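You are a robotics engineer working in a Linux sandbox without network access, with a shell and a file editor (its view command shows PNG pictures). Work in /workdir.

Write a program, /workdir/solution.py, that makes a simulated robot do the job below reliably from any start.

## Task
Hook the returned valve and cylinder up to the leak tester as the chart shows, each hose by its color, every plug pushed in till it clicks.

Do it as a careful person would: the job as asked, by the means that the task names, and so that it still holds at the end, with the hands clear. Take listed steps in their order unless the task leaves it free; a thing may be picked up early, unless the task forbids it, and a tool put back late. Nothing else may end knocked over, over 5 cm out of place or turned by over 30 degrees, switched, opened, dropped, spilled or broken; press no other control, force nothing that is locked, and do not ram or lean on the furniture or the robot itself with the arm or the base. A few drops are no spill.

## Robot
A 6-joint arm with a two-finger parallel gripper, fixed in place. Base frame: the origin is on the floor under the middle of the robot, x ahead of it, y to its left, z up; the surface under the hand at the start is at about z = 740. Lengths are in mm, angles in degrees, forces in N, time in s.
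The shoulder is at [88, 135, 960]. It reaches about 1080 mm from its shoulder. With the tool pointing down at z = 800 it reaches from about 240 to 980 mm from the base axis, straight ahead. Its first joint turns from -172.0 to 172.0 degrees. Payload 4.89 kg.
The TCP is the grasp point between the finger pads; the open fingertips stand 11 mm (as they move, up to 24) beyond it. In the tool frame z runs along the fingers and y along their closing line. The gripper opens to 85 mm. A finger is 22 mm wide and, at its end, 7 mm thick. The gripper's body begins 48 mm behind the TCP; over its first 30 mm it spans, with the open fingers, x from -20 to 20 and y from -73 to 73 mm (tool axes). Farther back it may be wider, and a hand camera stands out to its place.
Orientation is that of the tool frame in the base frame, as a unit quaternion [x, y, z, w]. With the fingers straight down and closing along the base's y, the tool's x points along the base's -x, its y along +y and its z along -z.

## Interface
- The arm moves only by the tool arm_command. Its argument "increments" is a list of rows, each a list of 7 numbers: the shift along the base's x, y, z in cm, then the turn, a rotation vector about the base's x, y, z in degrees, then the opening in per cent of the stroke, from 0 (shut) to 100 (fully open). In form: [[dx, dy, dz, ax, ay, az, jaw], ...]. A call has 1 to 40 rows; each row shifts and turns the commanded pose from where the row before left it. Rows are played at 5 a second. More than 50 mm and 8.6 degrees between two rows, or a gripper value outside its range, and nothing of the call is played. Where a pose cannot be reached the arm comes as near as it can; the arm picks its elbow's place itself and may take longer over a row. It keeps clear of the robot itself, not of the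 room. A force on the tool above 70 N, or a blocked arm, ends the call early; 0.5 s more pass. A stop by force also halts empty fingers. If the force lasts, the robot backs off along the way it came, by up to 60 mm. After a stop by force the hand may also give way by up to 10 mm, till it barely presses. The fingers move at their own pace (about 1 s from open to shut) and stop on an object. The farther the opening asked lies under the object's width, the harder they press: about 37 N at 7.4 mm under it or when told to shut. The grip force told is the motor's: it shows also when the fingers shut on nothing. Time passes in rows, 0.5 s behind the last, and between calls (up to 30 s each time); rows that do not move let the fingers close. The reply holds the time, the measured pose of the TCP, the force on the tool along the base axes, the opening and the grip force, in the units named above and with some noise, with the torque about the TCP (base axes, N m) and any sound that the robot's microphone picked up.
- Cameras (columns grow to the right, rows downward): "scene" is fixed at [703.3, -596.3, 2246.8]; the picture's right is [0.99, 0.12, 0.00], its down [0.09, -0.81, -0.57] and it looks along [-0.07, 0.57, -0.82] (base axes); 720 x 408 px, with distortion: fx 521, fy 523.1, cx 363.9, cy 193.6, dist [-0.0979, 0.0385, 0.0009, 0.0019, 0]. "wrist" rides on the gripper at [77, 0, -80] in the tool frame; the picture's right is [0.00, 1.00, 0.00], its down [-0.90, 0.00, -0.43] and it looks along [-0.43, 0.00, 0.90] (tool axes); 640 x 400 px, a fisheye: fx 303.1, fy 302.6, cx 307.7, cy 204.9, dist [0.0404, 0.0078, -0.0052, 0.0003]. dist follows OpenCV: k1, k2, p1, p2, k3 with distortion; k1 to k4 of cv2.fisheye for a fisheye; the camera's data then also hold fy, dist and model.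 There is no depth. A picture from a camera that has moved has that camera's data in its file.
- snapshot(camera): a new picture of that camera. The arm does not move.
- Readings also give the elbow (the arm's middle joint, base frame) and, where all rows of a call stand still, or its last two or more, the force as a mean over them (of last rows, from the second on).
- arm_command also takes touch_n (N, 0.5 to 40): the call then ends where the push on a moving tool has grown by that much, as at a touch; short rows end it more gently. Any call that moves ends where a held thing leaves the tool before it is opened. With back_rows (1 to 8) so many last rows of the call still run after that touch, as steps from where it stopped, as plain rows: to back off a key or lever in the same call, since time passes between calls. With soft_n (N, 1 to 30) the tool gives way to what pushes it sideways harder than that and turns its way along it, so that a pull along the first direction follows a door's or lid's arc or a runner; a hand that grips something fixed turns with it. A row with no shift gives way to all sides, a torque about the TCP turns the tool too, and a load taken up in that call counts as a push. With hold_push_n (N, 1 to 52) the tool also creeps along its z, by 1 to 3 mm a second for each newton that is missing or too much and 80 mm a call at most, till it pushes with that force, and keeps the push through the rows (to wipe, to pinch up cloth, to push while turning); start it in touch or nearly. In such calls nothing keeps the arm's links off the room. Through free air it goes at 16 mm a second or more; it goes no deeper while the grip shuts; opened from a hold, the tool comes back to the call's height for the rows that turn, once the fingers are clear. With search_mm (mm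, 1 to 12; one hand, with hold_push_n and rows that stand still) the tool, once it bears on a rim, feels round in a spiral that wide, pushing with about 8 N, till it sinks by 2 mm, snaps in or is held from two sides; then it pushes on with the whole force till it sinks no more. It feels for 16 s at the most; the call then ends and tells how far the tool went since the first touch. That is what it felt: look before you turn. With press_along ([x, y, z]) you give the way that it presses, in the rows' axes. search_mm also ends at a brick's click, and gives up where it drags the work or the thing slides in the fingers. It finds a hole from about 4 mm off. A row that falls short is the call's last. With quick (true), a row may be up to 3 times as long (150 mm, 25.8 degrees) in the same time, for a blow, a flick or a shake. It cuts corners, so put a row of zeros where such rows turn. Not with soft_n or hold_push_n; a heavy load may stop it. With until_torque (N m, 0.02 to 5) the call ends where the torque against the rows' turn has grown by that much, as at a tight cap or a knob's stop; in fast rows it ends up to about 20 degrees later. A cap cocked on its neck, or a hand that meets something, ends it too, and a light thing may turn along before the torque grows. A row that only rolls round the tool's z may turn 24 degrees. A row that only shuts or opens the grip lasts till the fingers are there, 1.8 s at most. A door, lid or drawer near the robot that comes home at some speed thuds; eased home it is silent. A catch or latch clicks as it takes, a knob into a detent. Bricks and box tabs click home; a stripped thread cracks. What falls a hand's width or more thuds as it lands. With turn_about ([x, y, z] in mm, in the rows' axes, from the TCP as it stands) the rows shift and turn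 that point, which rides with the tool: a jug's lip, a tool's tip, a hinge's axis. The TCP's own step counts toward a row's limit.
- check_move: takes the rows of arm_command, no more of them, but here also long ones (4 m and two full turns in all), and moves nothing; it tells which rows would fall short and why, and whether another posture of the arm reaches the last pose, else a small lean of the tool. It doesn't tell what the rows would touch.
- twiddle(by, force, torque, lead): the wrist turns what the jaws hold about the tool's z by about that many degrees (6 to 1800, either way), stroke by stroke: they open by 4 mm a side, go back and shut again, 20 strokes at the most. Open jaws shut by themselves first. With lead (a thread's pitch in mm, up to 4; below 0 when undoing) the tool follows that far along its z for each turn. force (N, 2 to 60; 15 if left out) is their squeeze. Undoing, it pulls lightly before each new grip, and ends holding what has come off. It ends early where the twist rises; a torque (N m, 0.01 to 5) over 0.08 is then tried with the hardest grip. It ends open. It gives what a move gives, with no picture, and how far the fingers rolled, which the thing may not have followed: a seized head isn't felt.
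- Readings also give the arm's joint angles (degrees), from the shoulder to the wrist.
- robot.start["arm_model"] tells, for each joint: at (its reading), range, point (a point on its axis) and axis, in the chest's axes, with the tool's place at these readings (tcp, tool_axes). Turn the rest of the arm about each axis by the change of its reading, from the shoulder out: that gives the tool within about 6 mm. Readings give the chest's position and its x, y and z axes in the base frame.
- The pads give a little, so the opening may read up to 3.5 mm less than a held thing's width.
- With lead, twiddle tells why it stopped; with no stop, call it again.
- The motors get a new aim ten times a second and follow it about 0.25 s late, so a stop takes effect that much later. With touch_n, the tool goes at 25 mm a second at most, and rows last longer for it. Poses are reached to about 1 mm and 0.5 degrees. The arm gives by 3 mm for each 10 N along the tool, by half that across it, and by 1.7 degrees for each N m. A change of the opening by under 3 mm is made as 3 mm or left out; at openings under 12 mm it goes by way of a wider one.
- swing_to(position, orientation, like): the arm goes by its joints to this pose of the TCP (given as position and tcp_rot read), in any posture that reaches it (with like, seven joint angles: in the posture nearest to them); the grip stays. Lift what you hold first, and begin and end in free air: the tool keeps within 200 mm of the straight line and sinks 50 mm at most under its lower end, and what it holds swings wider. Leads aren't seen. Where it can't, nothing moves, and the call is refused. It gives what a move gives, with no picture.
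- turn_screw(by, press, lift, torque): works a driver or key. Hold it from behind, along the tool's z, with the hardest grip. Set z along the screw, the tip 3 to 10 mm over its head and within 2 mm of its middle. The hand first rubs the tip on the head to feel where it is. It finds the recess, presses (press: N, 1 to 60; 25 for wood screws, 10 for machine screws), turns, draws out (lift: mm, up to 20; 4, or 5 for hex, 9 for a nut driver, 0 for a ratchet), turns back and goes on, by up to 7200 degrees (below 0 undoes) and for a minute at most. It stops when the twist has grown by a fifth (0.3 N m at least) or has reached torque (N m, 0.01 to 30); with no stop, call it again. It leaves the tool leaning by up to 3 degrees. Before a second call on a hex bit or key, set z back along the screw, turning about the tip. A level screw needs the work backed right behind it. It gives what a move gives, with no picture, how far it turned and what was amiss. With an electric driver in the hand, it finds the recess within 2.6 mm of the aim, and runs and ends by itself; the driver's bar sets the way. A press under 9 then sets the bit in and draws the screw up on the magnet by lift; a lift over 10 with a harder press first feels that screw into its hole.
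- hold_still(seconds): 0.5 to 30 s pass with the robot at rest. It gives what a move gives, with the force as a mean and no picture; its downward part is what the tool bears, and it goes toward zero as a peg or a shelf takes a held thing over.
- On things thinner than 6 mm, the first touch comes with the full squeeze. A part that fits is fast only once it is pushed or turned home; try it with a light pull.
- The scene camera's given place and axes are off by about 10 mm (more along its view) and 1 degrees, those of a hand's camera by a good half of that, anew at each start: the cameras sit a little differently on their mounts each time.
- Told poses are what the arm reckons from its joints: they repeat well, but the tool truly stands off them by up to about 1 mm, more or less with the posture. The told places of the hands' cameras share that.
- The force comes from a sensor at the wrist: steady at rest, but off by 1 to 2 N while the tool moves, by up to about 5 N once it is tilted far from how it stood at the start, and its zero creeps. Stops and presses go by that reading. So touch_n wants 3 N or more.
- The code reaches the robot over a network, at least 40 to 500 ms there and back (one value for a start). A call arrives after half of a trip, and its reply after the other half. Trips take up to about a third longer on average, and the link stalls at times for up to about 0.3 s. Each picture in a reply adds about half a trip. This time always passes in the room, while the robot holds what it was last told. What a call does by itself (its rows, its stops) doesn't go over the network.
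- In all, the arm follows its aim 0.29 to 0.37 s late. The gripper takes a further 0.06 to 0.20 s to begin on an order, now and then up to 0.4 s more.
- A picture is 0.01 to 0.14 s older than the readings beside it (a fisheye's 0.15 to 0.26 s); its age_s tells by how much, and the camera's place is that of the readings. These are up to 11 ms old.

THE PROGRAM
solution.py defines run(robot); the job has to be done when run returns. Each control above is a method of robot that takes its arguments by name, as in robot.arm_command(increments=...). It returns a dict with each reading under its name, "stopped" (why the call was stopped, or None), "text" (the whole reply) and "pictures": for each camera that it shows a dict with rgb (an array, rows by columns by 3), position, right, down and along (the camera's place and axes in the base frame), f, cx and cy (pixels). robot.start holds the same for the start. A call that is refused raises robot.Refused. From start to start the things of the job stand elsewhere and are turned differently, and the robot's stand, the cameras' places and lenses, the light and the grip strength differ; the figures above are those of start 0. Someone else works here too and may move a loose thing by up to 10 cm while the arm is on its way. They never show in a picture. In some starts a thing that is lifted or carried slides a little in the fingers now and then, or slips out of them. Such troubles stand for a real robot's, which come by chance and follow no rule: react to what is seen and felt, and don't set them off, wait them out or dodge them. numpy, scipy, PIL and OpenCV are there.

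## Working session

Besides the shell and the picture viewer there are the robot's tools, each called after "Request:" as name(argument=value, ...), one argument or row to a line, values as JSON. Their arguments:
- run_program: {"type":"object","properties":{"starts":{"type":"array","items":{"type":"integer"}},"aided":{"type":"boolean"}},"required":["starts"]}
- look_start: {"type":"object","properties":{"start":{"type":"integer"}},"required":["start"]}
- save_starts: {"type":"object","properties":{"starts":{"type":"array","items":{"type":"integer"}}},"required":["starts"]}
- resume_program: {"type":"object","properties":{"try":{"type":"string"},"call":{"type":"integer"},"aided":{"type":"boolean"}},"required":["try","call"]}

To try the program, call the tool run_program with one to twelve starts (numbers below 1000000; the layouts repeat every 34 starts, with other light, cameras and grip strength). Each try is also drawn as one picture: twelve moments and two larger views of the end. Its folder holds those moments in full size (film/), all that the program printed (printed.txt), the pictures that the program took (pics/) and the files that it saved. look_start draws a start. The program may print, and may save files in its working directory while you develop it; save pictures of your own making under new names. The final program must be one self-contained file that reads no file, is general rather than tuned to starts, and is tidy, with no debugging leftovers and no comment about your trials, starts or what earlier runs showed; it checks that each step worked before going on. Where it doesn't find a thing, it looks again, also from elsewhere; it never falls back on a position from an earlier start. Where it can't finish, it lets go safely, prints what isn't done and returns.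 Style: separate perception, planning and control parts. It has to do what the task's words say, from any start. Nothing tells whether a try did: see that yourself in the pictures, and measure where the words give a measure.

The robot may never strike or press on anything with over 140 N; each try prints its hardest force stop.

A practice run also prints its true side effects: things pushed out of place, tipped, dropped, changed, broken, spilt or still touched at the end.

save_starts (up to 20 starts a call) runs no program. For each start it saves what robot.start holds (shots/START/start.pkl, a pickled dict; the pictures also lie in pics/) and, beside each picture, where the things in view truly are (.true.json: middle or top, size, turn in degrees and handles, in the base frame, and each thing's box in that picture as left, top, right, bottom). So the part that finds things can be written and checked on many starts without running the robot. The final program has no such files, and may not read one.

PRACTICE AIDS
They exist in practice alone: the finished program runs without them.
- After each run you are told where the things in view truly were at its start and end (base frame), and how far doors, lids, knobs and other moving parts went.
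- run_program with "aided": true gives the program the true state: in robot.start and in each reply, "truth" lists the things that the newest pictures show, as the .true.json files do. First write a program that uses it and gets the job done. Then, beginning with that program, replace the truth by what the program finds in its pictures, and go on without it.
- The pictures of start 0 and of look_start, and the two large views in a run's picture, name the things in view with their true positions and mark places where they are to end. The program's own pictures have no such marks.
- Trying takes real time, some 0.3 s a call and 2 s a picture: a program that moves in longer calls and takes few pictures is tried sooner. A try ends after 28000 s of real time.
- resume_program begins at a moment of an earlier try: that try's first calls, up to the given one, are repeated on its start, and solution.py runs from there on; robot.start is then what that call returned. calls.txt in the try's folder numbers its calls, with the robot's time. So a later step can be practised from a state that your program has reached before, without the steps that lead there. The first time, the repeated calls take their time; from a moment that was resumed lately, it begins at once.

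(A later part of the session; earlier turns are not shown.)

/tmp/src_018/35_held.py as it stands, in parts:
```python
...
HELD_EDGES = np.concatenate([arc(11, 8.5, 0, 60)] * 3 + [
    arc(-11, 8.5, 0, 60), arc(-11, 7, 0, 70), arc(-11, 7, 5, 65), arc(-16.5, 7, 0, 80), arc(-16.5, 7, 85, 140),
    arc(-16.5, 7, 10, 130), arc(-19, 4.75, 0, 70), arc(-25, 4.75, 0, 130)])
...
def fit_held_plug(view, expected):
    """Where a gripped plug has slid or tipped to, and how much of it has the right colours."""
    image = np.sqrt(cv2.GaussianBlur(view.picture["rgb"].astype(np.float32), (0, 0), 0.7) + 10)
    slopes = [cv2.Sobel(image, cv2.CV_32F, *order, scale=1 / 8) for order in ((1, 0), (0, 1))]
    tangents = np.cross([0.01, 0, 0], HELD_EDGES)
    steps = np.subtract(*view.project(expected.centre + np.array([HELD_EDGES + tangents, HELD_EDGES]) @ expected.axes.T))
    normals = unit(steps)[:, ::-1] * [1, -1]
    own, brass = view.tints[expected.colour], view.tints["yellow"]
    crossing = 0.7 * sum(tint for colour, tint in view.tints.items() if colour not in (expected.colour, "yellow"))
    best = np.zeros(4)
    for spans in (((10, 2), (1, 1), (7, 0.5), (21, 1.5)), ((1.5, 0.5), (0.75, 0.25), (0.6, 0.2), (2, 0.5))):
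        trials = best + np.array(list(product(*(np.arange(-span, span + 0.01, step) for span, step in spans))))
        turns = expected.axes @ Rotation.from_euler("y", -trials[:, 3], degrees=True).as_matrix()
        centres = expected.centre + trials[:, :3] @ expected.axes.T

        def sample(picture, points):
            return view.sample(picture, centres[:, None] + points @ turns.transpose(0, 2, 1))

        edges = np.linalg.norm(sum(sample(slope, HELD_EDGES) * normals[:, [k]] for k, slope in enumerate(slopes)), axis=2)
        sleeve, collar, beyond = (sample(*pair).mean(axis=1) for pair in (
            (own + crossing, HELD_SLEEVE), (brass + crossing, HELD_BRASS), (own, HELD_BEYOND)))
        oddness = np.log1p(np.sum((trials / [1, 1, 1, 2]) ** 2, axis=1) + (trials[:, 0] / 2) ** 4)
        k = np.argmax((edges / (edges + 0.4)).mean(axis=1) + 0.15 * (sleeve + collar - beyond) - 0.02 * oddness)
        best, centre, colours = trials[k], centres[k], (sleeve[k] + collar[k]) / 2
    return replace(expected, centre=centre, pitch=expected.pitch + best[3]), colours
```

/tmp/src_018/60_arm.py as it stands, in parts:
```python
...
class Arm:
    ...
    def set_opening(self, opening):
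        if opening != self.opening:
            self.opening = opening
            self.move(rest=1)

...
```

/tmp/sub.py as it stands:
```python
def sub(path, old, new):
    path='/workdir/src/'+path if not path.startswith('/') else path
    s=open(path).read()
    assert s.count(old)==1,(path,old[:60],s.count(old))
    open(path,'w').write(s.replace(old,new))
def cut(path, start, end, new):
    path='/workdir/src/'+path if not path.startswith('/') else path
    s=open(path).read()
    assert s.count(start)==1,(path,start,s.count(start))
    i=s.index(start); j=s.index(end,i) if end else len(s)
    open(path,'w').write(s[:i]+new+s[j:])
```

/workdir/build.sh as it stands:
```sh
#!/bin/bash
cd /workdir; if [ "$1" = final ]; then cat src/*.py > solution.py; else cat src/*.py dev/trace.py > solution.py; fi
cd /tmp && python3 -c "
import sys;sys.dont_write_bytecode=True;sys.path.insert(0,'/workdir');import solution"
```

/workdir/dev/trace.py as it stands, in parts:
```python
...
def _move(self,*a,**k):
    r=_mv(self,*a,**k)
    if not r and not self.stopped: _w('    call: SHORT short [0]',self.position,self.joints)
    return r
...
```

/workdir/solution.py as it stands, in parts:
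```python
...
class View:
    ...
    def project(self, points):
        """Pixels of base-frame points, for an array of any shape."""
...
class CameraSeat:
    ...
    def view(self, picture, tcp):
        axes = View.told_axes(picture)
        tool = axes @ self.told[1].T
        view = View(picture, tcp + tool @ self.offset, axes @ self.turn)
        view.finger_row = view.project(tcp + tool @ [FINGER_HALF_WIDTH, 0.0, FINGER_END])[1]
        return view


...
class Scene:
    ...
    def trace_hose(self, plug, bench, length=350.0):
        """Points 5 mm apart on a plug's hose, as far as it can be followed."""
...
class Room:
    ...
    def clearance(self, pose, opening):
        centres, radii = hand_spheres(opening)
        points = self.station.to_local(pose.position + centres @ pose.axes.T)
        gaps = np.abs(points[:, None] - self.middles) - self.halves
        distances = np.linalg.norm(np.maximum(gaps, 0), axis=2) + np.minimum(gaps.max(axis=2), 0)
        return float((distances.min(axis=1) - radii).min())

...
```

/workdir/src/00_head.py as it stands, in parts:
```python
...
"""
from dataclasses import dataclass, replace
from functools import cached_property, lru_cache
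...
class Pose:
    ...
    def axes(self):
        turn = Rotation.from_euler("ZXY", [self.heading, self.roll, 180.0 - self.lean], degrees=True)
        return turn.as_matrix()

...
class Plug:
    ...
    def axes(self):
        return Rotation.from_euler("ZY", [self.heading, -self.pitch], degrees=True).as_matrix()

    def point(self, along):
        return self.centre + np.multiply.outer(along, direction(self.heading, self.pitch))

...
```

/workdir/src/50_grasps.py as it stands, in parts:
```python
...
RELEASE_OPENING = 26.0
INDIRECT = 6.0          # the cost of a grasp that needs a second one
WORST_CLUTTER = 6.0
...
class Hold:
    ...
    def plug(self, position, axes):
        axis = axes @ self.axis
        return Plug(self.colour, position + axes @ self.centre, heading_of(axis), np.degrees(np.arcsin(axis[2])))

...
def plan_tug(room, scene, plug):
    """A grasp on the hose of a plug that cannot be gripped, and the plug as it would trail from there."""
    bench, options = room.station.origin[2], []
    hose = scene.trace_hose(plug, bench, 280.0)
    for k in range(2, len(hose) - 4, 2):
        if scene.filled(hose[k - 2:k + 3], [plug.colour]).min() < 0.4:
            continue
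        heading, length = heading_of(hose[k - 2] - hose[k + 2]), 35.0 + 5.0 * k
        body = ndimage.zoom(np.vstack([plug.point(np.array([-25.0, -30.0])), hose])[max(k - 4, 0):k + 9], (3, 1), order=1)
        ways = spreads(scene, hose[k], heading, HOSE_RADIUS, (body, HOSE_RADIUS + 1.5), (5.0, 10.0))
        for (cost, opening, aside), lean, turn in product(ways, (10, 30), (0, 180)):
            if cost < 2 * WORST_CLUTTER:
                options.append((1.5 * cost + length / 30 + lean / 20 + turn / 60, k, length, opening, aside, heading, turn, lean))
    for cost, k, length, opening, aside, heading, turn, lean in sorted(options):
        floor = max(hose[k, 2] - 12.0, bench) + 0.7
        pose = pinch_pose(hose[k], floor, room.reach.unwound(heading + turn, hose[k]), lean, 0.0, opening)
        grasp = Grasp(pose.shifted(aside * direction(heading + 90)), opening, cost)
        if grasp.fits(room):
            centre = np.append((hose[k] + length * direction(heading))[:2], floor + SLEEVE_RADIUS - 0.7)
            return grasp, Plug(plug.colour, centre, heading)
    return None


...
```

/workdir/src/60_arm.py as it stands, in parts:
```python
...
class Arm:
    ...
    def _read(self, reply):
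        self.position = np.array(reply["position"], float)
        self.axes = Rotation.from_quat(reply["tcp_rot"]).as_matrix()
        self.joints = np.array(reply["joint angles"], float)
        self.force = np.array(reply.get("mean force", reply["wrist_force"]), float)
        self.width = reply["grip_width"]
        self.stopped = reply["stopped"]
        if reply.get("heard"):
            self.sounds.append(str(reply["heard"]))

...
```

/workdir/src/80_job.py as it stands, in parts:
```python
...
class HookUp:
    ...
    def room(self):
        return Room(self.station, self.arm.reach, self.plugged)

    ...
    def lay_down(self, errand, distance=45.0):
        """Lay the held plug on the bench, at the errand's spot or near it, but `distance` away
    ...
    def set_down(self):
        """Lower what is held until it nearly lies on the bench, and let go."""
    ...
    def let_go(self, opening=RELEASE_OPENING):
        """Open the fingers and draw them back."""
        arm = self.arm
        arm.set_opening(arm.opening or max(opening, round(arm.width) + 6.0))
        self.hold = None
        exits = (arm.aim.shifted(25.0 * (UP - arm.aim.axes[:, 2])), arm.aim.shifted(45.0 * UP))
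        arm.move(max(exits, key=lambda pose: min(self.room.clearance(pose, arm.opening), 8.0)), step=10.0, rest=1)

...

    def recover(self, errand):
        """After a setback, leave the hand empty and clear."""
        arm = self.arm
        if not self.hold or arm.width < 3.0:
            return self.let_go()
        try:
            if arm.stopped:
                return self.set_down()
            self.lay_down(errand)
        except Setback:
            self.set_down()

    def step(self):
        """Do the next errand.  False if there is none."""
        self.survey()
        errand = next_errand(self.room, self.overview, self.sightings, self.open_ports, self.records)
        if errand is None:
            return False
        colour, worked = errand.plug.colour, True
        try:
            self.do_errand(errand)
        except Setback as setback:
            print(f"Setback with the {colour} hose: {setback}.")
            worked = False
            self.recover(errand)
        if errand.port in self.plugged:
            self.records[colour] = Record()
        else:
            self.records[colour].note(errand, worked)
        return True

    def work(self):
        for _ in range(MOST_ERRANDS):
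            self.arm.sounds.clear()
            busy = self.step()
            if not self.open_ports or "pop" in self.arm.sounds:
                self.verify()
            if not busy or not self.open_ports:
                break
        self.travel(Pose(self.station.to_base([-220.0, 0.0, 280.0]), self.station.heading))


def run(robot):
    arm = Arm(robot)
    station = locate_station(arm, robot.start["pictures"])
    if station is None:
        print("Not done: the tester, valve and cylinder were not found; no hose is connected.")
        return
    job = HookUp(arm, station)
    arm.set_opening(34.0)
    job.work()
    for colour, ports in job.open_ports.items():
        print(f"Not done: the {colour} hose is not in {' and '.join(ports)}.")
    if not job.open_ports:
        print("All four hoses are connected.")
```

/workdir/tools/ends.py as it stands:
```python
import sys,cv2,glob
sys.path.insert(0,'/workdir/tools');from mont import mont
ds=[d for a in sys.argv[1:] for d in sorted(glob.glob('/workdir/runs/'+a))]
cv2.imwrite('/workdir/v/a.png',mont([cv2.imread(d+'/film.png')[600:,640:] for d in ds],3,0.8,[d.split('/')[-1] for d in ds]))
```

Request:
run_program(
  starts=[61,80,54,44,57,64,49,50,43,68,67,71],
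  aided=true,
)

```text
start 61: the program ran to its end; ended at 1166 s after 497 calls; force stops 0; side effects: none; picture: runs/019_start61/film.png
truly, at the start (base frame, mm): blue air hose middle [389.0, 356.0, 744.0]; blue hose plug middle [502.0, 267.0, 748.0], turned 78.0 degrees; blue hose plug middle [527.0, 313.0, 748.0], turned -141.0 degrees; green air hose middle [477.0, 517.0, 744.0]; green hose plug middle [486.0, 374.0, 748.0], turned 158.0 degrees; green hose plug middle [536.0, 386.0, 748.0], turned 150.0 degrees; red air hose middle [797.0, 210.0, 745.0]; red hose plug middle [709.0, 323.0, 749.0], turned -90.0 degrees; red hose plug middle [759.0, 350.0, 748.0], turned 45.0 degrees; yellow air hose middle [735.0, 206.0, 745.0]; yellow hose plug middle [602.0, 258.0, 748.0], turned -125.0 degrees; yellow hose plug middle [627.0, 303.0, 748.0], turned -123.0 degrees
truly, at the end (base frame, mm): blue air hose middle [462.0, 484.0, 771.0]; blue hose plug middle [646.0, 477.0, 790.0], turned -47.0 degrees; blue hose plug middle [455.0, 667.0, 790.0], turned -67.0 degrees; green air hose middle [460.0, 469.0, 765.0]; green hose plug middle [604.0, 519.0, 790.0], turned -47.0 degrees; green hose plug middle [512.0, 611.0, 790.0], turned -72.0 degrees; red air hose middle [661.0, 271.0, 769.0]; red hose plug middle [688.0, 433.0, 790.0], turned -36.0 degrees; red hose plug middle [802.0, 321.0, 790.0], turned 137.0 degrees; yellow air hose middle [718.0, 221.0, 767.0]; yellow hose plug middle [730.0, 391.0, 790.0], turned -44.0 degrees; yellow hose plug middle [887.0, 236.0, 790.0], turned -9.0 degrees
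Setback with the yellow hose: the hand was held up on its way.
All four hoses are connected.

start 80: the program ran to its end; ended at 1331 s after 612 calls; force stops 0; side effects: none; picture: runs/019_start80/film.png
truly, at the start (base frame, mm): blue air hose middle [466.0, 532.0, 744.0]; blue hose plug middle [551.0, 417.0, 748.0], turned 65.0 degrees; blue hose plug middle [587.0, 455.0, 748.0], turned 179.0 degrees; green air hose middle [467.0, 652.0, 745.0]; green hose plug middle [486.0, 511.0, 748.0], turned -174.0 degrees; green hose plug middle [536.0, 524.0, 748.0], turned 168.0 degrees; red air hose middle [888.0, 290.0, 744.0]; red hose plug middle [761.0, 342.0, 748.0], turned -135.0 degrees; red hose plug middle [780.0, 391.0, 748.0], turned 81.0 degrees; yellow air hose middle [738.0, 260.0, 744.0]; yellow hose plug middle [594.0, 260.0, 748.0], turned -142.0 degrees; yellow hose plug middle [604.0, 311.0, 748.0], turned -151.0 degrees
truly, at the end (base frame, mm): blue air hose middle [477.0, 568.0, 783.0]; blue hose plug middle [645.0, 547.0, 790.0], turned -44.0 degrees; blue hose plug middle [456.0, 738.0, 790.0], turned -38.0 degrees; green air hose middle [463.0, 536.0, 767.0]; green hose plug middle [604.0, 590.0, 790.0], turned -49.0 degrees; green hose plug middle [511.0, 681.0, 790.0], turned -51.0 degrees; red air hose middle [641.0, 364.0, 765.0]; red hose plug middle [688.0, 505.0, 790.0], turned -31.0 degrees; red hose plug middle [802.0, 392.0, 790.0], turned -18.0 degrees; yellow air hose middle [717.0, 293.0, 767.0]; yellow hose plug middle [731.0, 462.0, 790.0], turned -45.0 degrees; yellow hose plug middle [887.0, 307.0, 790.0], turned -6.0 degrees
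Setback with the green hose: a finger met something 2 mm early.
Setback with the blue hose: the hand was held up on its way.
All four hoses are connected.

start 54: the program ran to its end; ended at 1017 s after 506 calls; force stops 0; side effects: none; picture: runs/019_start54/film.png
truly, at the start (base frame, mm): blue air hose middle [440.0, 362.0, 744.0]; blue hose plug middle [509.0, 234.0, 748.0], turned 51.0 degrees; blue hose plug middle [548.0, 270.0, 748.0], turned 166.0 degrees; green air hose middle [421.0, 420.0, 746.0]; green hose plug middle [537.0, 333.0, 749.0], turned 36.0 degrees; green hose plug middle [563.0, 396.0, 748.0], turned 69.0 degrees; red air hose middle [906.0, 198.0, 744.0]; red hose plug middle [796.0, 262.0, 748.0], turned -124.0 degrees; red hose plug middle [811.0, 311.0, 748.0], turned 94.0 degrees; yellow air hose middle [652.0, 72.0, 744.0]; yellow hose plug middle [576.0, 194.0, 748.0], turned 168.0 degrees; yellow hose plug middle [624.0, 213.0, 748.0], turned 151.0 degrees
truly, at the end (base frame, mm): blue air hose middle [533.0, 414.0, 772.0]; blue hose plug middle [717.0, 406.0, 790.0], turned -36.0 degrees; blue hose plug middle [526.0, 597.0, 790.0], turned -56.0 degrees; green air hose middle [531.0, 398.0, 765.0]; green hose plug middle [674.0, 448.0, 790.0], turned -61.0 degrees; green hose plug middle [582.0, 540.0, 790.0], turned 140.0 degrees; red air hose middle [705.0, 235.0, 766.0]; red hose plug middle [759.0, 364.0, 790.0], turned -56.0 degrees; red hose plug middle [872.0, 250.0, 790.0], turned 40.0 degrees; yellow air hose middle [788.0, 151.0, 767.0]; yellow hose plug middle [802.0, 321.0, 790.0], turned -48.0 degrees; yellow hose plug middle [957.0, 166.0, 790.0], turned 86.0 degrees
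All four hoses are connected.

start 44: the program ran to its end; ended at 1027 s after 522 calls; force stops 0; side effects: none; picture: runs/019_start44/film.png
truly, at the start (base frame, mm): blue air hose middle [529.0, 437.0, 744.0]; blue hose plug middle [596.0, 321.0, 748.0], turned 40.0 degrees; blue hose plug middle [643.0, 343.0, 748.0], turned -168.0 degrees; green air hose middle [448.0, 587.0, 744.0]; green hose plug middle [537.0, 475.0, 748.0], turned 87.0 degrees; green hose plug middle [571.0, 514.0, 748.0], turned -174.0 degrees; red air hose middle [880.0, 199.0, 745.0]; red hose plug middle [765.0, 283.0, 749.0], turned -26.0 degrees; red hose plug middle [818.0, 320.0, 750.0], turned -87.0 degrees; yellow air hose middle [775.0, 191.0, 745.0]; yellow hose plug middle [635.0, 212.0, 748.0], turned 72.0 degrees; yellow hose plug middle [649.0, 261.0, 748.0], turned 72.0 degrees
truly, at the end (base frame, mm): blue air hose middle [505.0, 444.0, 772.0]; blue hose plug middle [681.0, 441.0, 790.0], turned -49.0 degrees; blue hose plug middle [491.0, 632.0, 790.0], turned -134.0 degrees; green air hose middle [496.0, 433.0, 765.0]; green hose plug middle [639.0, 484.0, 790.0], turned -48.0 degrees; green hose plug middle [547.0, 576.0, 790.0], turned -177.0 degrees; red air hose middle [692.0, 254.0, 774.0]; red hose plug middle [724.0, 399.0, 790.0], turned 137.0 degrees; red hose plug middle [837.0, 285.0, 790.0], turned 142.0 degrees; yellow air hose middle [752.0, 187.0, 768.0]; yellow hose plug middle [766.0, 356.0, 790.0], turned -44.0 degrees; yellow hose plug middle [922.0, 201.0, 790.0], turned -27.0 degrees
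All four hoses are connected.

start 57: the program ran to its end; ended at 922 s after 478 calls; force stops 0; side effects: none; picture: runs/019_start57/film.png
truly, at the start (base frame, mm): blue air hose middle [504.0, 289.0, 744.0]; blue hose plug middle [637.0, 234.0, 748.0], turned 94.0 degrees; blue hose plug middle [648.0, 285.0, 748.0], turned -125.0 degrees; green air hose middle [622.0, 544.0, 744.0]; green hose plug middle [689.0, 423.0, 748.0], turned 153.0 degrees; green hose plug middle [734.0, 450.0, 748.0], turned 176.0 degrees; red air hose middle [935.0, 92.0, 744.0]; red hose plug middle [830.0, 191.0, 749.0], turned -162.0 degrees; red hose plug middle [872.0, 222.0, 748.0], turned 58.0 degrees; yellow air hose middle [802.0, 225.0, 744.0]; yellow hose plug middle [745.0, 298.0, 748.0], turned -112.0 degrees; yellow hose plug middle [754.0, 349.0, 748.0], turned 121.0 degrees
truly, at the end (base frame, mm): blue air hose middle [604.0, 414.0, 772.0]; blue hose plug middle [788.0, 406.0, 790.0], turned -44.0 degrees; blue hose plug middle [597.0, 597.0, 790.0], turned -106.0 degrees; green air hose middle [611.0, 389.0, 765.0]; green hose plug middle [744.0, 447.0, 790.0], turned -49.0 degrees; green hose plug middle [653.0, 539.0, 790.0], turned -63.0 degrees; red air hose middle [787.0, 216.0, 764.0]; red hose plug middle [830.0, 363.0, 790.0], turned -40.0 degrees; red hose plug middle [943.0, 250.0, 790.0], turned -38.0 degrees; yellow air hose middle [862.0, 205.0, 766.0]; yellow hose plug middle [872.0, 321.0, 790.0], turned -36.0 degrees; yellow hose plug middle [1028.0, 165.0, 790.0], turned -39.0 degrees
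All four hoses are connected.

start 64: the program ran to its end; ended at 1064 s after 470 calls; force stops 0; side effects: none; picture: runs/019_start64/film.png
truly, at the start (base frame, mm): blue air hose middle [469.0, 555.0, 744.0]; blue hose plug middle [509.0, 428.0, 748.0], turned 26.0 degrees; blue hose plug middle [560.0, 439.0, 748.0], turned -180.0 degrees; green air hose middle [473.0, 648.0, 744.0]; green hose plug middle [548.0, 526.0, 748.0], turned 177.0 degrees; green hose plug middle [586.0, 561.0, 748.0], turned 178.0 degrees; red air hose middle [724.0, 298.0, 744.0]; red hose plug middle [657.0, 426.0, 748.0], turned 166.0 degrees; red hose plug middle [707.0, 441.0, 748.0], turned 35.0 degrees; yellow air hose middle [945.0, 231.0, 744.0]; yellow hose plug middle [822.0, 304.0, 748.0], turned -166.0 degrees; yellow hose plug middle [856.0, 343.0, 748.0], turned 178.0 degrees
truly, at the end (base frame, mm): blue air hose middle [540.0, 550.0, 772.0]; blue hose plug middle [717.0, 547.0, 790.0], turned -51.0 degrees; blue hose plug middle [526.0, 738.0, 790.0], turned -159.0 degrees; green air hose middle [530.0, 539.0, 765.0]; green hose plug middle [674.0, 589.0, 790.0], turned -45.0 degrees; green hose plug middle [582.0, 681.0, 790.0], turned 175.0 degrees; red air hose middle [720.0, 352.0, 765.0]; red hose plug middle [759.0, 505.0, 790.0], turned -37.0 degrees; red hose plug middle [873.0, 392.0, 790.0], turned 5.0 degrees; yellow air hose middle [788.0, 292.0, 767.0]; yellow hose plug middle [801.0, 462.0, 790.0], turned -38.0 degrees; yellow hose plug middle [957.0, 307.0, 790.0], turned -6.0 degrees; hook-up chart middle [908.0, 603.0, 873.0], turned -42.0 degrees
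All four hoses are connected.

start 49: the program ran to its end; ended at 960 s after 503 calls; force stops 0; side effects: none; picture: runs/019_start49/film.png
truly, at the start (base frame, mm): blue air hose middle [494.0, 365.0, 744.0]; blue hose plug middle [624.0, 315.0, 748.0], turned 88.0 degrees; blue hose plug middle [641.0, 364.0, 748.0], turned -119.0 degrees; green air hose middle [462.0, 539.0, 744.0]; green hose plug middle [511.0, 404.0, 749.0], turned 80.0 degrees; green hose plug middle [556.0, 430.0, 748.0], turned 168.0 degrees; red air hose middle [890.0, 186.0, 744.0]; red hose plug middle [762.0, 252.0, 748.0], turned -159.0 degrees; red hose plug middle [793.0, 293.0, 748.0], turned 71.0 degrees; yellow air hose middle [716.0, 10.0, 744.0]; yellow hose plug middle [661.0, 142.0, 748.0], turned 158.0 degrees; yellow hose plug middle [711.0, 153.0, 748.0], turned 142.0 degrees
truly, at the end (base frame, mm): blue air hose middle [503.0, 445.0, 772.0]; blue hose plug middle [682.0, 441.0, 790.0], turned -46.0 degrees; blue hose plug middle [490.0, 631.0, 790.0], turned -85.0 degrees; green air hose middle [496.0, 433.0, 765.0]; green hose plug middle [639.0, 484.0, 790.0], turned -50.0 degrees; green hose plug middle [547.0, 575.0, 790.0], turned -74.0 degrees; red air hose middle [685.0, 246.0, 765.0]; red hose plug middle [724.0, 399.0, 790.0], turned -41.0 degrees; red hose plug middle [837.0, 286.0, 790.0], turned -40.0 degrees; yellow air hose middle [752.0, 187.0, 767.0]; yellow hose plug middle [766.0, 356.0, 790.0], turned -40.0 degrees; yellow hose plug middle [922.0, 201.0, 790.0], turned 98.0 degrees
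All four hoses are connected.

start 50: the program ran to its end; ended at 1029 s after 518 calls; force stops 0; side effects: none; picture: runs/019_start50/film.png
truly, at the start (base frame, mm): blue air hose middle [481.0, 526.0, 745.0]; blue hose plug middle [499.0, 384.0, 748.0], turned 16.0 degrees; blue hose plug middle [545.0, 398.0, 748.0], turned 17.0 degrees; green air hose middle [435.0, 635.0, 744.0]; green hose plug middle [544.0, 542.0, 749.0], turned -44.0 degrees; green hose plug middle [569.0, 585.0, 748.0], turned 156.0 degrees; red air hose middle [806.0, 230.0, 749.0]; red hose plug middle [714.0, 337.0, 749.0], turned -126.0 degrees; red hose plug middle [753.0, 356.0, 749.0], turned -138.0 degrees; yellow air hose middle [798.0, 142.0, 745.0]; yellow hose plug middle [667.0, 206.0, 748.0], turned 78.0 degrees; yellow hose plug middle [689.0, 225.0, 749.0], turned 6.0 degrees
truly, at the end (base frame, mm): blue air hose middle [498.0, 521.0, 766.0]; blue hose plug middle [681.0, 511.0, 790.0], turned -57.0 degrees; blue hose plug middle [491.0, 703.0, 790.0], turned -45.0 degrees; green air hose middle [502.0, 607.0, 791.0]; green hose plug middle [638.0, 555.0, 790.0], turned 123.0 degrees; green hose plug middle [547.0, 646.0, 790.0], turned -84.0 degrees; red air hose middle [750.0, 325.0, 771.0]; red hose plug middle [724.0, 469.0, 790.0], turned 138.0 degrees; red hose plug middle [837.0, 356.0, 790.0], turned 140.0 degrees; yellow air hose middle [794.0, 293.0, 773.0]; yellow hose plug middle [767.0, 427.0, 790.0], turned 166.0 degrees; yellow hose plug middle [922.0, 271.0, 791.0], turned -64.0 degrees
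All four hoses are connected.

start 43: the program ran to its end; ended at 1217 s after 529 calls; force stops 0; side effects: none; picture: runs/019_start43/film.png
truly, at the start (base frame, mm): blue air hose middle [348.0, 433.0, 746.0]; blue hose plug middle [454.0, 334.0, 748.0], turned -124.0 degrees; blue hose plug middle [479.0, 377.0, 748.0], turned -122.0 degrees; green air hose middle [436.0, 465.0, 745.0]; green hose plug middle [577.0, 446.0, 748.0], turned 90.0 degrees; green hose plug middle [576.0, 472.0, 748.0], turned 84.0 degrees; red air hose middle [898.0, 213.0, 744.0]; red hose plug middle [786.0, 266.0, 748.0], turned -114.0 degrees; red hose plug middle [791.0, 316.0, 748.0], turned 91.0 degrees; yellow air hose middle [703.0, 102.0, 744.0]; yellow hose plug middle [614.0, 214.0, 748.0], turned 174.0 degrees; yellow hose plug middle [659.0, 238.0, 748.0], turned 158.0 degrees
truly, at the end (base frame, mm): blue air hose middle [494.0, 486.0, 776.0]; blue hose plug middle [680.0, 441.0, 790.0], turned -49.0 degrees; blue hose plug middle [491.0, 632.0, 790.0], turned -36.0 degrees; green air hose middle [496.0, 501.0, 794.0]; green hose plug middle [547.0, 575.0, 790.0], turned 143.0 degrees; green hose plug middle [638.0, 484.0, 790.0], turned 133.0 degrees; red air hose middle [668.0, 274.0, 765.0]; red hose plug middle [724.0, 399.0, 790.0], turned -42.0 degrees; red hose plug middle [836.0, 285.0, 790.0], turned 123.0 degrees; yellow air hose middle [753.0, 186.0, 766.0]; yellow hose plug middle [766.0, 356.0, 789.0], turned -35.0 degrees; yellow hose plug middle [922.0, 201.0, 790.0], turned -27.0 degrees
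All four hoses are connected.

start 68: the program ran to its end; ended at 1060 s after 505 calls; force stops 0; side effects: none; picture: runs/019_start68/film.png
truly, at the start (base frame, mm): blue air hose middle [446.0, 559.0, 744.0]; blue hose plug middle [455.0, 415.0, 748.0], turned 30.0 degrees; blue hose plug middle [505.0, 428.0, 748.0], turned 171.0 degrees; green air hose middle [596.0, 493.0, 744.0]; green hose plug middle [667.0, 368.0, 748.0], turned -176.0 degrees; green hose plug middle [707.0, 402.0, 748.0], turned 176.0 degrees; red air hose middle [885.0, 329.0, 802.0]; red hose plug middle [763.0, 324.0, 749.0], turned 124.0 degrees; red hose plug middle [778.0, 374.0, 748.0], turned -128.0 degrees; yellow air hose middle [829.0, 210.0, 744.0]; yellow hose plug middle [686.0, 216.0, 748.0], turned -137.0 degrees; yellow hose plug middle [698.0, 267.0, 748.0], turned -154.0 degrees
truly, at the end (base frame, mm): blue air hose middle [532.0, 484.0, 771.0]; blue hose plug middle [716.0, 476.0, 790.0], turned -40.0 degrees; blue hose plug middle [525.0, 667.0, 790.0], turned -50.0 degrees; green air hose middle [531.0, 469.0, 765.0]; green hose plug middle [674.0, 519.0, 790.0], turned -51.0 degrees; green hose plug middle [582.0, 611.0, 790.0], turned 140.0 degrees; red air hose middle [738.0, 269.0, 770.0]; red hose plug middle [759.0, 434.0, 790.0], turned 135.0 degrees; red hose plug middle [872.0, 321.0, 790.0], turned 134.0 degrees; yellow air hose middle [788.0, 222.0, 768.0]; yellow hose plug middle [802.0, 392.0, 790.0], turned -45.0 degrees; yellow hose plug middle [957.0, 236.0, 790.0], turned -39.0 degrees; hook-up chart middle [911.0, 533.0, 873.0], turned -48.0 degrees
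All four hoses are connected.

start 67: the program ran to its end; ended at 1046 s after 501 calls; force stops 0; side effects: none; picture: runs/019_start67/film.png
truly, at the start (base frame, mm): blue air hose middle [456.0, 445.0, 746.0]; blue hose plug middle [522.0, 305.0, 749.0], turned -37.0 degrees; blue hose plug middle [610.0, 414.0, 748.0], turned 72.0 degrees; green air hose middle [514.0, 373.0, 744.0]; green hose plug middle [630.0, 287.0, 748.0], turned -148.0 degrees; green hose plug middle [652.0, 338.0, 748.0], turned 87.0 degrees; red air hose middle [862.0, 176.0, 744.0]; red hose plug middle [746.0, 262.0, 748.0], turned -168.0 degrees; red hose plug middle [785.0, 298.0, 748.0], turned 61.0 degrees; yellow air hose middle [820.0, 59.0, 744.0]; yellow hose plug middle [688.0, 117.0, 748.0], turned -158.0 degrees; yellow hose plug middle [717.0, 160.0, 748.0], turned -175.0 degrees
truly, at the end (base frame, mm): blue air hose middle [539.0, 423.0, 777.0]; blue hose plug middle [526.0, 596.0, 790.0], turned -70.0 degrees; blue hose plug middle [717.0, 406.0, 790.0], turned -46.0 degrees; green air hose middle [540.0, 390.0, 766.0]; green hose plug middle [675.0, 448.0, 790.0], turned -52.0 degrees; green hose plug middle [583.0, 540.0, 790.0], turned 160.0 degrees; red air hose middle [719.0, 212.0, 766.0]; red hose plug middle [759.0, 363.0, 790.0], turned -41.0 degrees; red hose plug middle [873.0, 250.0, 790.0], turned 132.0 degrees; yellow air hose middle [788.0, 151.0, 767.0]; yellow hose plug middle [802.0, 321.0, 790.0], turned -43.0 degrees; yellow hose plug middle [957.0, 165.0, 790.0], turned 22.0 degrees; hook-up chart middle [904.0, 480.0, 873.0], turned -46.0 degrees
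All four hoses are connected.

start 71: the program ran to its end; ended at 1158 s after 502 calls; force stops 0; side effects: none; picture: runs/019_start71/film.png
truly, at the start (base frame, mm): blue air hose middle [479.0, 444.0, 744.0]; blue hose plug middle [587.0, 349.0, 748.0], turned 75.0 degrees; blue hose plug middle [614.0, 393.0, 748.0], turned -144.0 degrees; green air hose middle [372.0, 585.0, 744.0]; green hose plug middle [492.0, 507.0, 748.0], turned -149.0 degrees; green hose plug middle [512.0, 554.0, 748.0], turned -156.0 degrees; red air hose middle [799.0, 292.0, 744.0]; red hose plug middle [677.0, 355.0, 748.0], turned -137.0 degrees; red hose plug middle [700.0, 401.0, 748.0], turned 77.0 degrees; yellow air hose middle [708.0, 42.0, 744.0]; yellow hose plug middle [654.0, 176.0, 748.0], turned 157.0 degrees; yellow hose plug middle [705.0, 186.0, 748.0], turned 141.0 degrees
truly, at the end (base frame, mm): blue air hose middle [462.0, 484.0, 771.0]; blue hose plug middle [646.0, 476.0, 790.0], turned -52.0 degrees; blue hose plug middle [455.0, 667.0, 790.0], turned -94.0 degrees; green air hose middle [461.0, 468.0, 765.0]; green hose plug middle [604.0, 519.0, 790.0], turned -48.0 degrees; green hose plug middle [512.0, 611.0, 790.0], turned 134.0 degrees; red air hose middle [641.0, 292.0, 765.0]; red hose plug middle [689.0, 434.0, 790.0], turned -43.0 degrees; red hose plug middle [802.0, 321.0, 790.0], turned -26.0 degrees; yellow air hose middle [717.0, 222.0, 767.0]; yellow hose plug middle [731.0, 392.0, 790.0], turned -39.0 degrees; yellow hose plug middle [887.0, 236.0, 790.0], turned -22.0 degrees; hook-up chart middle [847.0, 539.0, 873.0], turned -47.0 degrees
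All four hoses are connected.
```

```bash
cd /workdir; rm -rf /tmp/src_019; cp -r src /tmp/src_019; python3 tools/ends.py '019_*'; python3 tools/brief.py 40 '019_start61' '019_start80' 019_start43 | cut -c1-200; grep -h cpu runs/019_*/log.txt
```

```text
== 019_start61
   now y[-196,-95]h101 y[-147,-80]h104 r[-21,-140]h70 g[-197,70]h-121 g[-153,44]h-122 r[-75,-123]h72 b[-260,-17]h-73 b[-211,-1]h-73
27 y[-196,-95]h101->out lay_down   now y[-130,-58]h71 r[-121,-105]h61 r[-25,-147]h48 y[-376,-101]h130
52 y[-130,-58]h71->out lay_down   now y[-302,-91]h114 r[-133,-116]h66 r[-33,-154]h52 y[-350,-124]h121
78 b[-260,-16]h-73->out lay_down   now b[-256,69]h-83 b[-379,95]h-103L0.71
104 b[-256,69]h-83->out lay_down   now b[-300,97]h-93 b[-376,102]h-103L0.71
130 g[-153,44]h-122->LEAK SNAP   now g[-176,79]h-72
171 g[-176,79]h-72->VENT SNAP   now y[-351,-124]h121 b[-376,102]h-102L0.70
214 r[-34,-154]h52->REAR SNAP   now r[-135,-108]h61
254 r[-135,-108]h61->A SNAP   now y[-308,-37]h130 y[-376,-109]h133 b[-375,102]h-102L0.70
297 y[-308,-37]h130->NOSE <stop None> !!  the hand was held up on its way   now y[-318,-157]h98 y[-111,-251]h32
323 y[-110,-251]h32->NOSE SNAP   now 
364 y[-317,-157]h107->B SNAP   now b[-375,102]h-102L0.70
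407 b[-300,97]h-92->SUPPLY SNAP   now b[-360,119]h-121L0.71
450 b[-360,119]h-121->IN SNAP verify
== 019_start80
   now y[-208,-108]h125 y[-250,-138]h126 r[-27,-176]h114 g[-150,118]h-121 g[-106,92]h-123 r[-74,-197]h114 b[-171,4]h-91 b[-119,6]h-93
27 y[-250,-138]h126->out lay_down   now y[-214,-86]h69 y[-377,-94]h103
52 y[-214,-86]h69->out lay_down   now y[-300,-100]h93 y[-374,-101]h103
78 b[-171,4]h-91->out lay_down   now g[-183,135]h-131 b[-116,25]h-67 b[-378,100]h-136L0.70
104 b[-116,25]h-67->out lay_down   now g[-260,227]h-157 b[-302,94]h-115 b[-344,122]h-121L0.68
129 g[-105,90]h-113->LEAK SNAP   now g[-297,131]h-111
170 g[-297,131]h-111->VENT tug <stop None> !!  a finger met something 2 mm early   now 
188 g[-297,131]h-111->VENT tug lay_down   now g[-236,48]h-104 b[-246,5]h-121 b[-296,37]h-127
210 g[-236,48]h-104->VENT tug lay_down <stop None>   now g[-231,-59]h-103 b[-302,31]h-120 b[-210,-28]h-113
233 b[-302,31]h-120->out lay_down   now g[-226,-24]h-97 b[-213,32]h-86
257 b[-213,32]h-86->out tug lay_down <stop None> !!  the hand was held up on its way <stop None>   now g[-267,23]h-105 b[-295,107]h-94
280 g[-267,23]h-105->VENT SNAP   now y[-374,-101]h103 b[-364,137]h-126L0.67
324 r[-74,-197]h114->out lay_down   now r[-200,-213]h90 r[-87,-236]h69
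350 r[-87,-236]h69->REAR SNAP   now r[-169,-42]h80
393 r[-169,-42]h80->A SNAP   now y[-373,-101]h103 b[-363,137]h-125L0.67
435 y[-300,-99]h94->NOSE SNAP   now y[-353,-125]h122
480 y[-353,-125]h122->B SNAP   now 
523 b[-295,107]h-94->SUPPLY SNAP   now b[-259,175]h-124
566 b[-259,175]h-124->IN SNAP verify
== 019_start43
   now y[-171,-99]h73 y[-220,-84]h74 r[-61,-169]h128 r[-22,-137]h125 g[-82,106]h-45 g[-64,125]h-53 b[-248,114]h-78 b[-199,127]h-78
27 y[-220,-84]h74->out lay_down   now y[-377,-95]h106
52 y[-177,-101]h59->out lay_down   now y[-300,-99]h94 y[-373,-102]h104
78 b[-248,114]h-80->out lay_down   now b[-375,102]h-103L0.71
104 b[-195,124]h-78->out lay_down   now b[-301,98]h-98
130 g[-67,132]h-38->out tug lay_down   now g[-161,161]h-28 g[-222,122]h-71 b[-304,125]h-74
153 g[-161,161]h-28->LEAK SNAP   now g[-62,139]h-55 b[-295,105]h-114
196 g[-62,139]h-55->VENT SNAP   now y[-373,-101]h104 b[-314,64]h-126 b[-372,117]h-124L0.70
238 r[-62,-169]h128->out lay_down   now r[-201,-180]h78 r[-124,-214]h65
264 r[-124,-214]h65->REAR SNAP   now r[-68,-53]h58
307 r[-68,-53]h58->A SNAP   now y[-373,-101]h104 b[-372,116]h-124L0.71
351 y[-300,-99]h95->NOSE SNAP   now y[-355,-125]h122
396 y[-355,-125]h122->B SNAP   now 
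440 b[-314,64]h-126->SUPPLY SNAP   now b[-235,245]h-151
483 b[-235,245]h-151->IN SNAP verify
[529 t1217] cpu 58
[522 t1027] cpu 58
[503 t960] cpu 53
[518 t1029] cpu 59
[506 t1017] cpu 52
[478 t922] cpu 48
[497 t1166] cpu 52
[470 t1064] cpu 48
[501 t1046] cpu 51
[505 t1060] cpu 52
[502 t1158] cpu 52
[612 t1331] cpu 68
```

View /workdir/v/a.png

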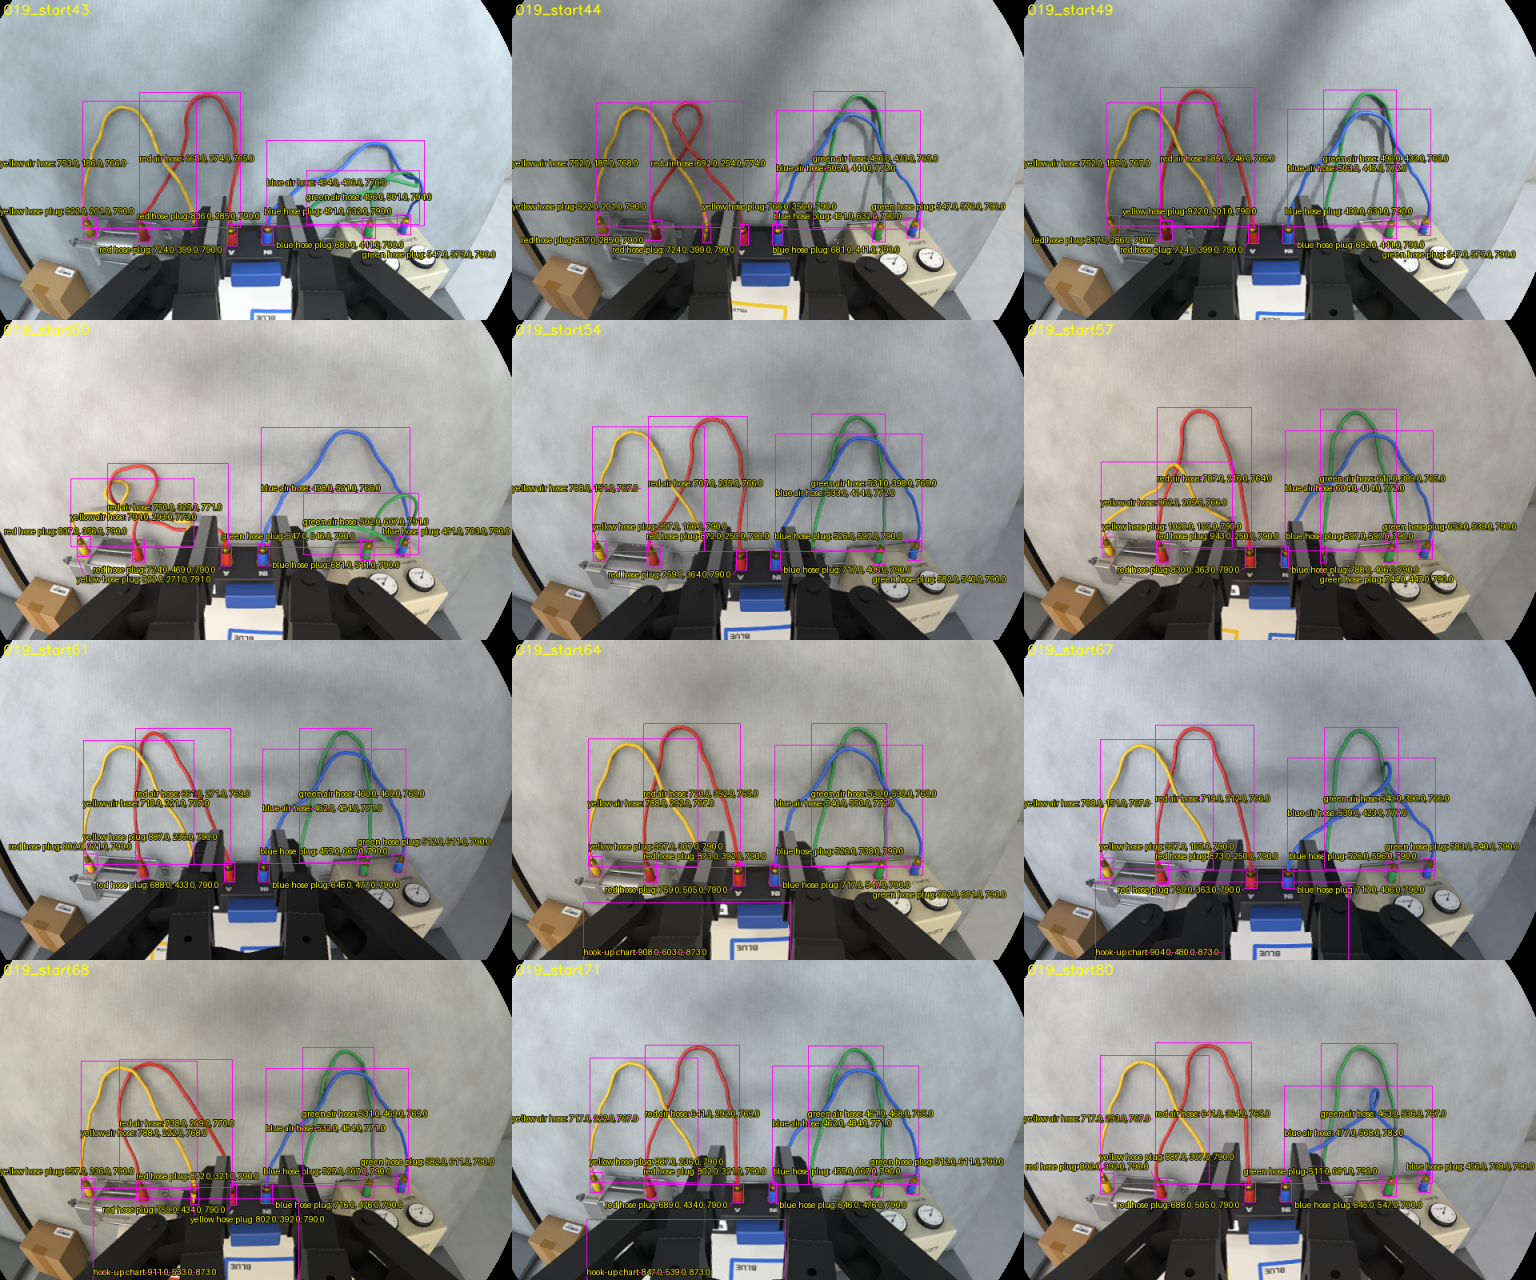

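```bash
cd /workdir; ./build.sh final; awk 'length>120{print FILENAME":"FNR": "length": "$0}' src/*.py; python3 -m pyflakes solution.py 2>&1 | head; python3 - <<'EOF'
import ast,re,collections
s=open('/workdir/solution.py').read();t=ast.parse(s)
names=collections.Counter(re.findall(r'[A-Za-z_]\w*',s))
for n in ast.walk(t):
    if isinstance(n,(ast.FunctionDef,ast.ClassDef)) and names[n.name]<2: print('unused',n.name)
    if isinstance(n,ast.FunctionDef):
        used={x.id for x in ast.walk(n) if isinstance(x,ast.Name) and isinstance(x.ctx,ast.Load)}
        for a in n.args.args:
            if a.arg not in used and a.arg!='self': print('arg',n.name,a.arg)
        for x in ast.walk(n):
            if isinstance(x,ast.Name) and isinstance(x.ctx,ast.Store) and x.id not in used and x.id!='_': print('var',n.name,x.id)
for n in t.body:
    if isinstance(n,ast.Assign):
        for g in n.targets:
            if isinstance(g,ast.Name) and names[g.id]<2: print('unused',g.id)
    if isinstance(n,(ast.Import,ast.ImportFrom)):
        for a in n.names:
            if names[a.asname or a.name]<2: print('imp',a.name)
print(names['joints'],len(s.splitlines()))
EOF
grep -n -B1 -A0 '^# =====' solution.py | head -0; python3 - <<'EOF'
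import re
s=open('/workdir/solution.py').read()
for m in re.finditer(r'(\n+)# =+\n# (.*)\n',s): print(len(m[1]),m[2])
print(repr(s[-60:]))
EOF
```

```text
src/35_held.py:26: 121:     steps = np.subtract(*view.project(expected.centre + np.array([HELD_EDGES + tangents, HELD_EDGES]) @ expected.axes.T))
src/35_held.py:39: 122:         edges = np.linalg.norm(sum(sample(slope, HELD_EDGES) * normals[:, [k]] for k, slope in enumerate(slopes)), axis=2)
src/50_grasps.py:108: 125:     stances += [(INDIRECT + abs(lean - 15) / 10 + turn / 90, lean, turn, False) for lean in (0, 15, 30) for turn in (0, 180)]
src/50_grasps.py:134: 122:         body = ndimage.zoom(np.vstack([plug.point(np.array([-25.0, -30.0])), hose])[max(k - 4, 0):k + 9], (3, 1), order=1)
src/50_grasps.py:138: 130:                 options.append((1.5 * cost + length / 30 + lean / 20 + turn / 60, k, length, opening, aside, heading, turn, lean))
src/70_survey.py:28: 124:         if miss > 2.0 or np.linalg.norm(station.origin - rough.origin) > 40.0 or abs(station.heading - rough.heading) > 5.0:
src/80_job.py:192: 128:         self.let_go(next((opening for opening in (52.0, 38.0) if self.room.clearance(arm.aim, opening) > 5.0), RELEASE_OPENING))
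python3.13: No module named pyflakes
1 1585
2 The job and the equipment
3 Geometry
3 Perception: pictures
3 Perception: the station and the camera's seat
3 Perception: plugs
3 Perception: the plug between the fingers
3 Planning: room for the hand
3 Planning: grasps
3 Planning: the order of work
3 Control: the arm
4 Control: finding the station
3 Control: the job
'.open_ports:\n        print("All four hoses are connected.")\n'
```

```bash
cd /workdir; cat > /tmp/e2.py <<'EOF'
exec(open('/tmp/sub.py').read())
sub('35_held.py','''    tangents = np.cross([0.01, 0, 0], HELD_EDGES)
    steps = np.subtract(*view.project(expected.centre + np.array([HELD_EDGES + tangents, HELD_EDGES]) @ expected.axes.T))
''','''    pairs = np.array([HELD_EDGES + np.cross([0.01, 0, 0], HELD_EDGES), HELD_EDGES])
    steps = np.subtract(*view.project(expected.centre + pairs @ expected.axes.T))
''')
sub('35_held.py','''        edges = np.linalg.norm(sum(sample(slope, HELD_EDGES) * normals[:, [k]] for k, slope in enumerate(slopes)), axis=2)
''','''        contrasts = sum(sample(slope, HELD_EDGES) * normals[:, [k]] for k, slope in enumerate(slopes))
        edges = np.linalg.norm(contrasts, axis=2)
''')
sub('50_grasps.py','''    stances += [(INDIRECT + abs(lean - 15) / 10 + turn / 90, lean, turn, False) for lean in (0, 15, 30) for turn in (0, 180)]
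''','''    stances += [(INDIRECT + abs(lean - 15) / 10 + turn / 90, lean, turn, False)
                for lean, turn in product((0, 15, 30), (0, 180))]
''')
sub('50_grasps.py','''    hose = scene.trace_hose(plug, bench, 280.0)
''','''    hose = scene.trace_hose(plug, bench, 280.0)
    from_tail = np.vstack([plug.point(np.array([-25.0, -30.0])), hose])
''')
sub('50_grasps.py','''ndimage.zoom(np.vstack([plug.point(np.array([-25.0, -30.0])), hose])[max(k - 4, 0):k + 9], (3, 1), order=1)''',
'''ndimage.zoom(from_tail[max(k - 4, 0):k + 9], (3, 1), order=1)''')
sub('50_grasps.py','''        for (cost, opening, aside), lean, turn in product(ways, (10, 30), (0, 180)):
            if cost < 2 * WORST_CLUTTER:
                options.append((1.5 * cost + length / 30 + lean / 20 + turn / 60, k, length, opening, aside, heading, turn, lean))
''','''        for (spread_cost, opening, aside), lean, turn in product(ways, (10, 30), (0, 180)):
            if spread_cost < 2 * WORST_CLUTTER:
                cost = 1.5 * spread_cost + length / 30 + lean / 20 + turn / 60
                options.append((cost, k, length, opening, aside, heading, turn, lean))
''')
sub('70_survey.py','''        if miss > 2.0 or np.linalg.norm(station.origin - rough.origin) > 40.0 or abs(station.heading - rough.heading) > 5.0:
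''','''        drift = np.linalg.norm(station.origin - rough.origin)
        if miss > 2.0 or drift > 40.0 or abs(station.heading - rough.heading) > 5.0:
''')
sub('80_job.py','''        self.let_go(next((opening for opening in (52.0, 38.0) if self.room.clearance(arm.aim, opening) > 5.0), RELEASE_OPENING))
''','''        roomy = (opening for opening in (52.0, 38.0) if self.room.clearance(arm.aim, opening) > 5.0)
        self.let_go(next(roomy, RELEASE_OPENING))
''')
sub('60_arm.py','''        self.joints = np.array(reply["joint angles"], float)
''','')
s=open('/workdir/src/60_arm.py').read().rstrip('\n')+'\n\n\n'; open('/workdir/src/60_arm.py','w').write(s)
sub('/workdir/dev/trace.py',',self.position,self.joints)',',self.position)')
sub('80_job.py','''    arm.set_opening(34.0)
    job.work()
''','''    try:
        job.work()
    except robot.Refused as refusal:
        print(f"The robot refused a call: {refusal}")
        job.set_down() if job.hold else job.let_go()
''')
sub('80_job.py','''        job.set_down() if job.hold else job.let_go()
''','''        job.release()
''')
sub('80_job.py','''    def work(self):
''','''    def work(self):
        self.arm.set_opening(34.0)
''')
cut('80_job.py','    def recover(self, errand):','    def step(self):','''    def release(self):
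        """Leave the hand empty and clear, just where it is."""
        if self.hold and self.arm.width >= 3.0:
            self.set_down()
        else:
            self.let_go()

    def recover(self, errand):
        """After a setback, put back what is held: on a good spot, unless it is caught."""
        if self.hold and self.arm.width >= 3.0 and not self.arm.stopped:
            with suppress(Setback):
                return self.lay_down(errand)
        return self.release()

''')
sub('00_head.py','from dataclasses import','from contextlib import suppress\nfrom dataclasses import')
EOF
python3 /tmp/e2.py; ./build.sh final; awk 'length>120' solution.py; sed -n '/# ---- The whole job/,$p' solution.py; grep -n -i -E "start [0-9]|trial|earlier run|debug" solution.py
```

```text
    # ---- The whole job ----------------------------------------------------------------

    def do_errand(self, errand):
        record = self.records[errand.plug.colour]
        scene, plug = self.inspect(errand.plug)
        if plug is None and not record.setbacks:
            raise Setback("no plug is where it was seen")
        grasp = plug and plan_grasp(self.room, scene, plug, errand.port)
        if grasp is None or record.failures(errand.plug) % 2:
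            self.tug(scene, filter(None, (plug, scene.on_hose(errand.plug, self.station.origin[2]))))
            return self.lay_down(errand, 70.0)
        self.pick(scene, plug, errand.port, grasp)
        if errand.port and insertion_pose(self.room, self.hold, errand.port, 0.0):
            return self.plug_in(errand.port)
        return self.lay_down(errand)

    def release(self):
        """Leave the hand empty and clear, just where it is."""
        if self.hold and self.arm.width >= 3.0:
            self.set_down()
        else:
            self.let_go()

    def recover(self, errand):
        """After a setback, put back what is held: on a good spot, unless it is caught."""
        if self.hold and self.arm.width >= 3.0 and not self.arm.stopped:
            with suppress(Setback):
                return self.lay_down(errand)
        return self.release()

    def step(self):
        """Do the next errand.  False if there is none."""
        self.survey()
        errand = next_errand(self.room, self.overview, self.sightings, self.open_ports, self.records)
        if errand is None:
            return False
        colour, worked = errand.plug.colour, True
        try:
            self.do_errand(errand)
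        except Setback as setback:
            print(f"Setback with the {colour} hose: {setback}.")
            worked = False
            self.recover(errand)
        if errand.port in self.plugged:
            self.records[colour] = Record()
        else:
            self.records[colour].note(errand, worked)
        return True

    def work(self):
        self.arm.set_opening(34.0)
        for _ in range(MOST_ERRANDS):
            self.arm.sounds.clear()
            busy = self.step()
            if not self.open_ports or "pop" in self.arm.sounds:
                self.verify()
            if not busy or not self.open_ports:
                break
        self.travel(Pose(self.station.to_base([-220.0, 0.0, 280.0]), self.station.heading))


def run(robot):
    arm = Arm(robot)
    station = locate_station(arm, robot.start["pictures"])
    if station is None:
        print("Not done: the tester, valve and cylinder were not found; no hose is connected.")
        return
    job = HookUp(arm, station)
    try:
        job.work()
    except robot.Refused as refusal:
        print(f"The robot refused a call: {refusal}")
        job.release()
    for colour, ports in job.open_ports.items():
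        print(f"Not done: the {colour} hose is not in {' and '.join(ports)}.")
    if not job.open_ports:
        print("All four hoses are connected.")
362:        trial_seat, trial = unpack(v)
363:        return np.array([trial_seat.view(picture, tcp).project(trial.port(name)) - pixel
624:        trials = best + np.array(list(product(*(np.arange(-span, span + 0.01, step) for span, step in spans))))
625:        turns = expected.axes @ Rotation.from_euler("y", -trials[:, 3], degrees=True).as_matrix()
626:        centres = expected.centre + trials[:, :3] @ expected.axes.T
635:        oddness = np.log1p(np.sum((trials / [1, 1, 1, 2]) ** 2, axis=1) + (trials[:, 0] / 2) ** 4)
637:        best, centre, colours = trials[k], centres[k], (sleeve[k] + collar[k]) / 2
```

```bash
cd /workdir; sed -i 's/trial_seat, trial = unpack(v)/its_seat, its_station = unpack(v)/; s/trial_seat.view(picture, tcp).project(trial.port(name))/its_seat.view(picture, tcp).project(its_station.port(name))/' src/20_station.py; sed -i 's/\btrials\b/moves/g' src/35_held.py; ./build.sh final; grep -h inport runs/01[89]_*/log.txt | python3 -c "
import sys,re,numpy as np
A=[]
for l in sys.stdin:
    m=re.search(r'inport (\w+)\[(.*?),.* ([\d.]+)$',l.strip());A.append((float(m[2]),float(m[3])))
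A=np.array(A);print(len(A),np.percentile(A,[0,1,5,50,95,100],axis=0).T)"
```

```text
192 [[-12.    -11.9   -11.445 -10.6    -9.4    -8.9  ]
 [  0.78    0.78    0.79    0.86    0.93    0.93 ]]
```

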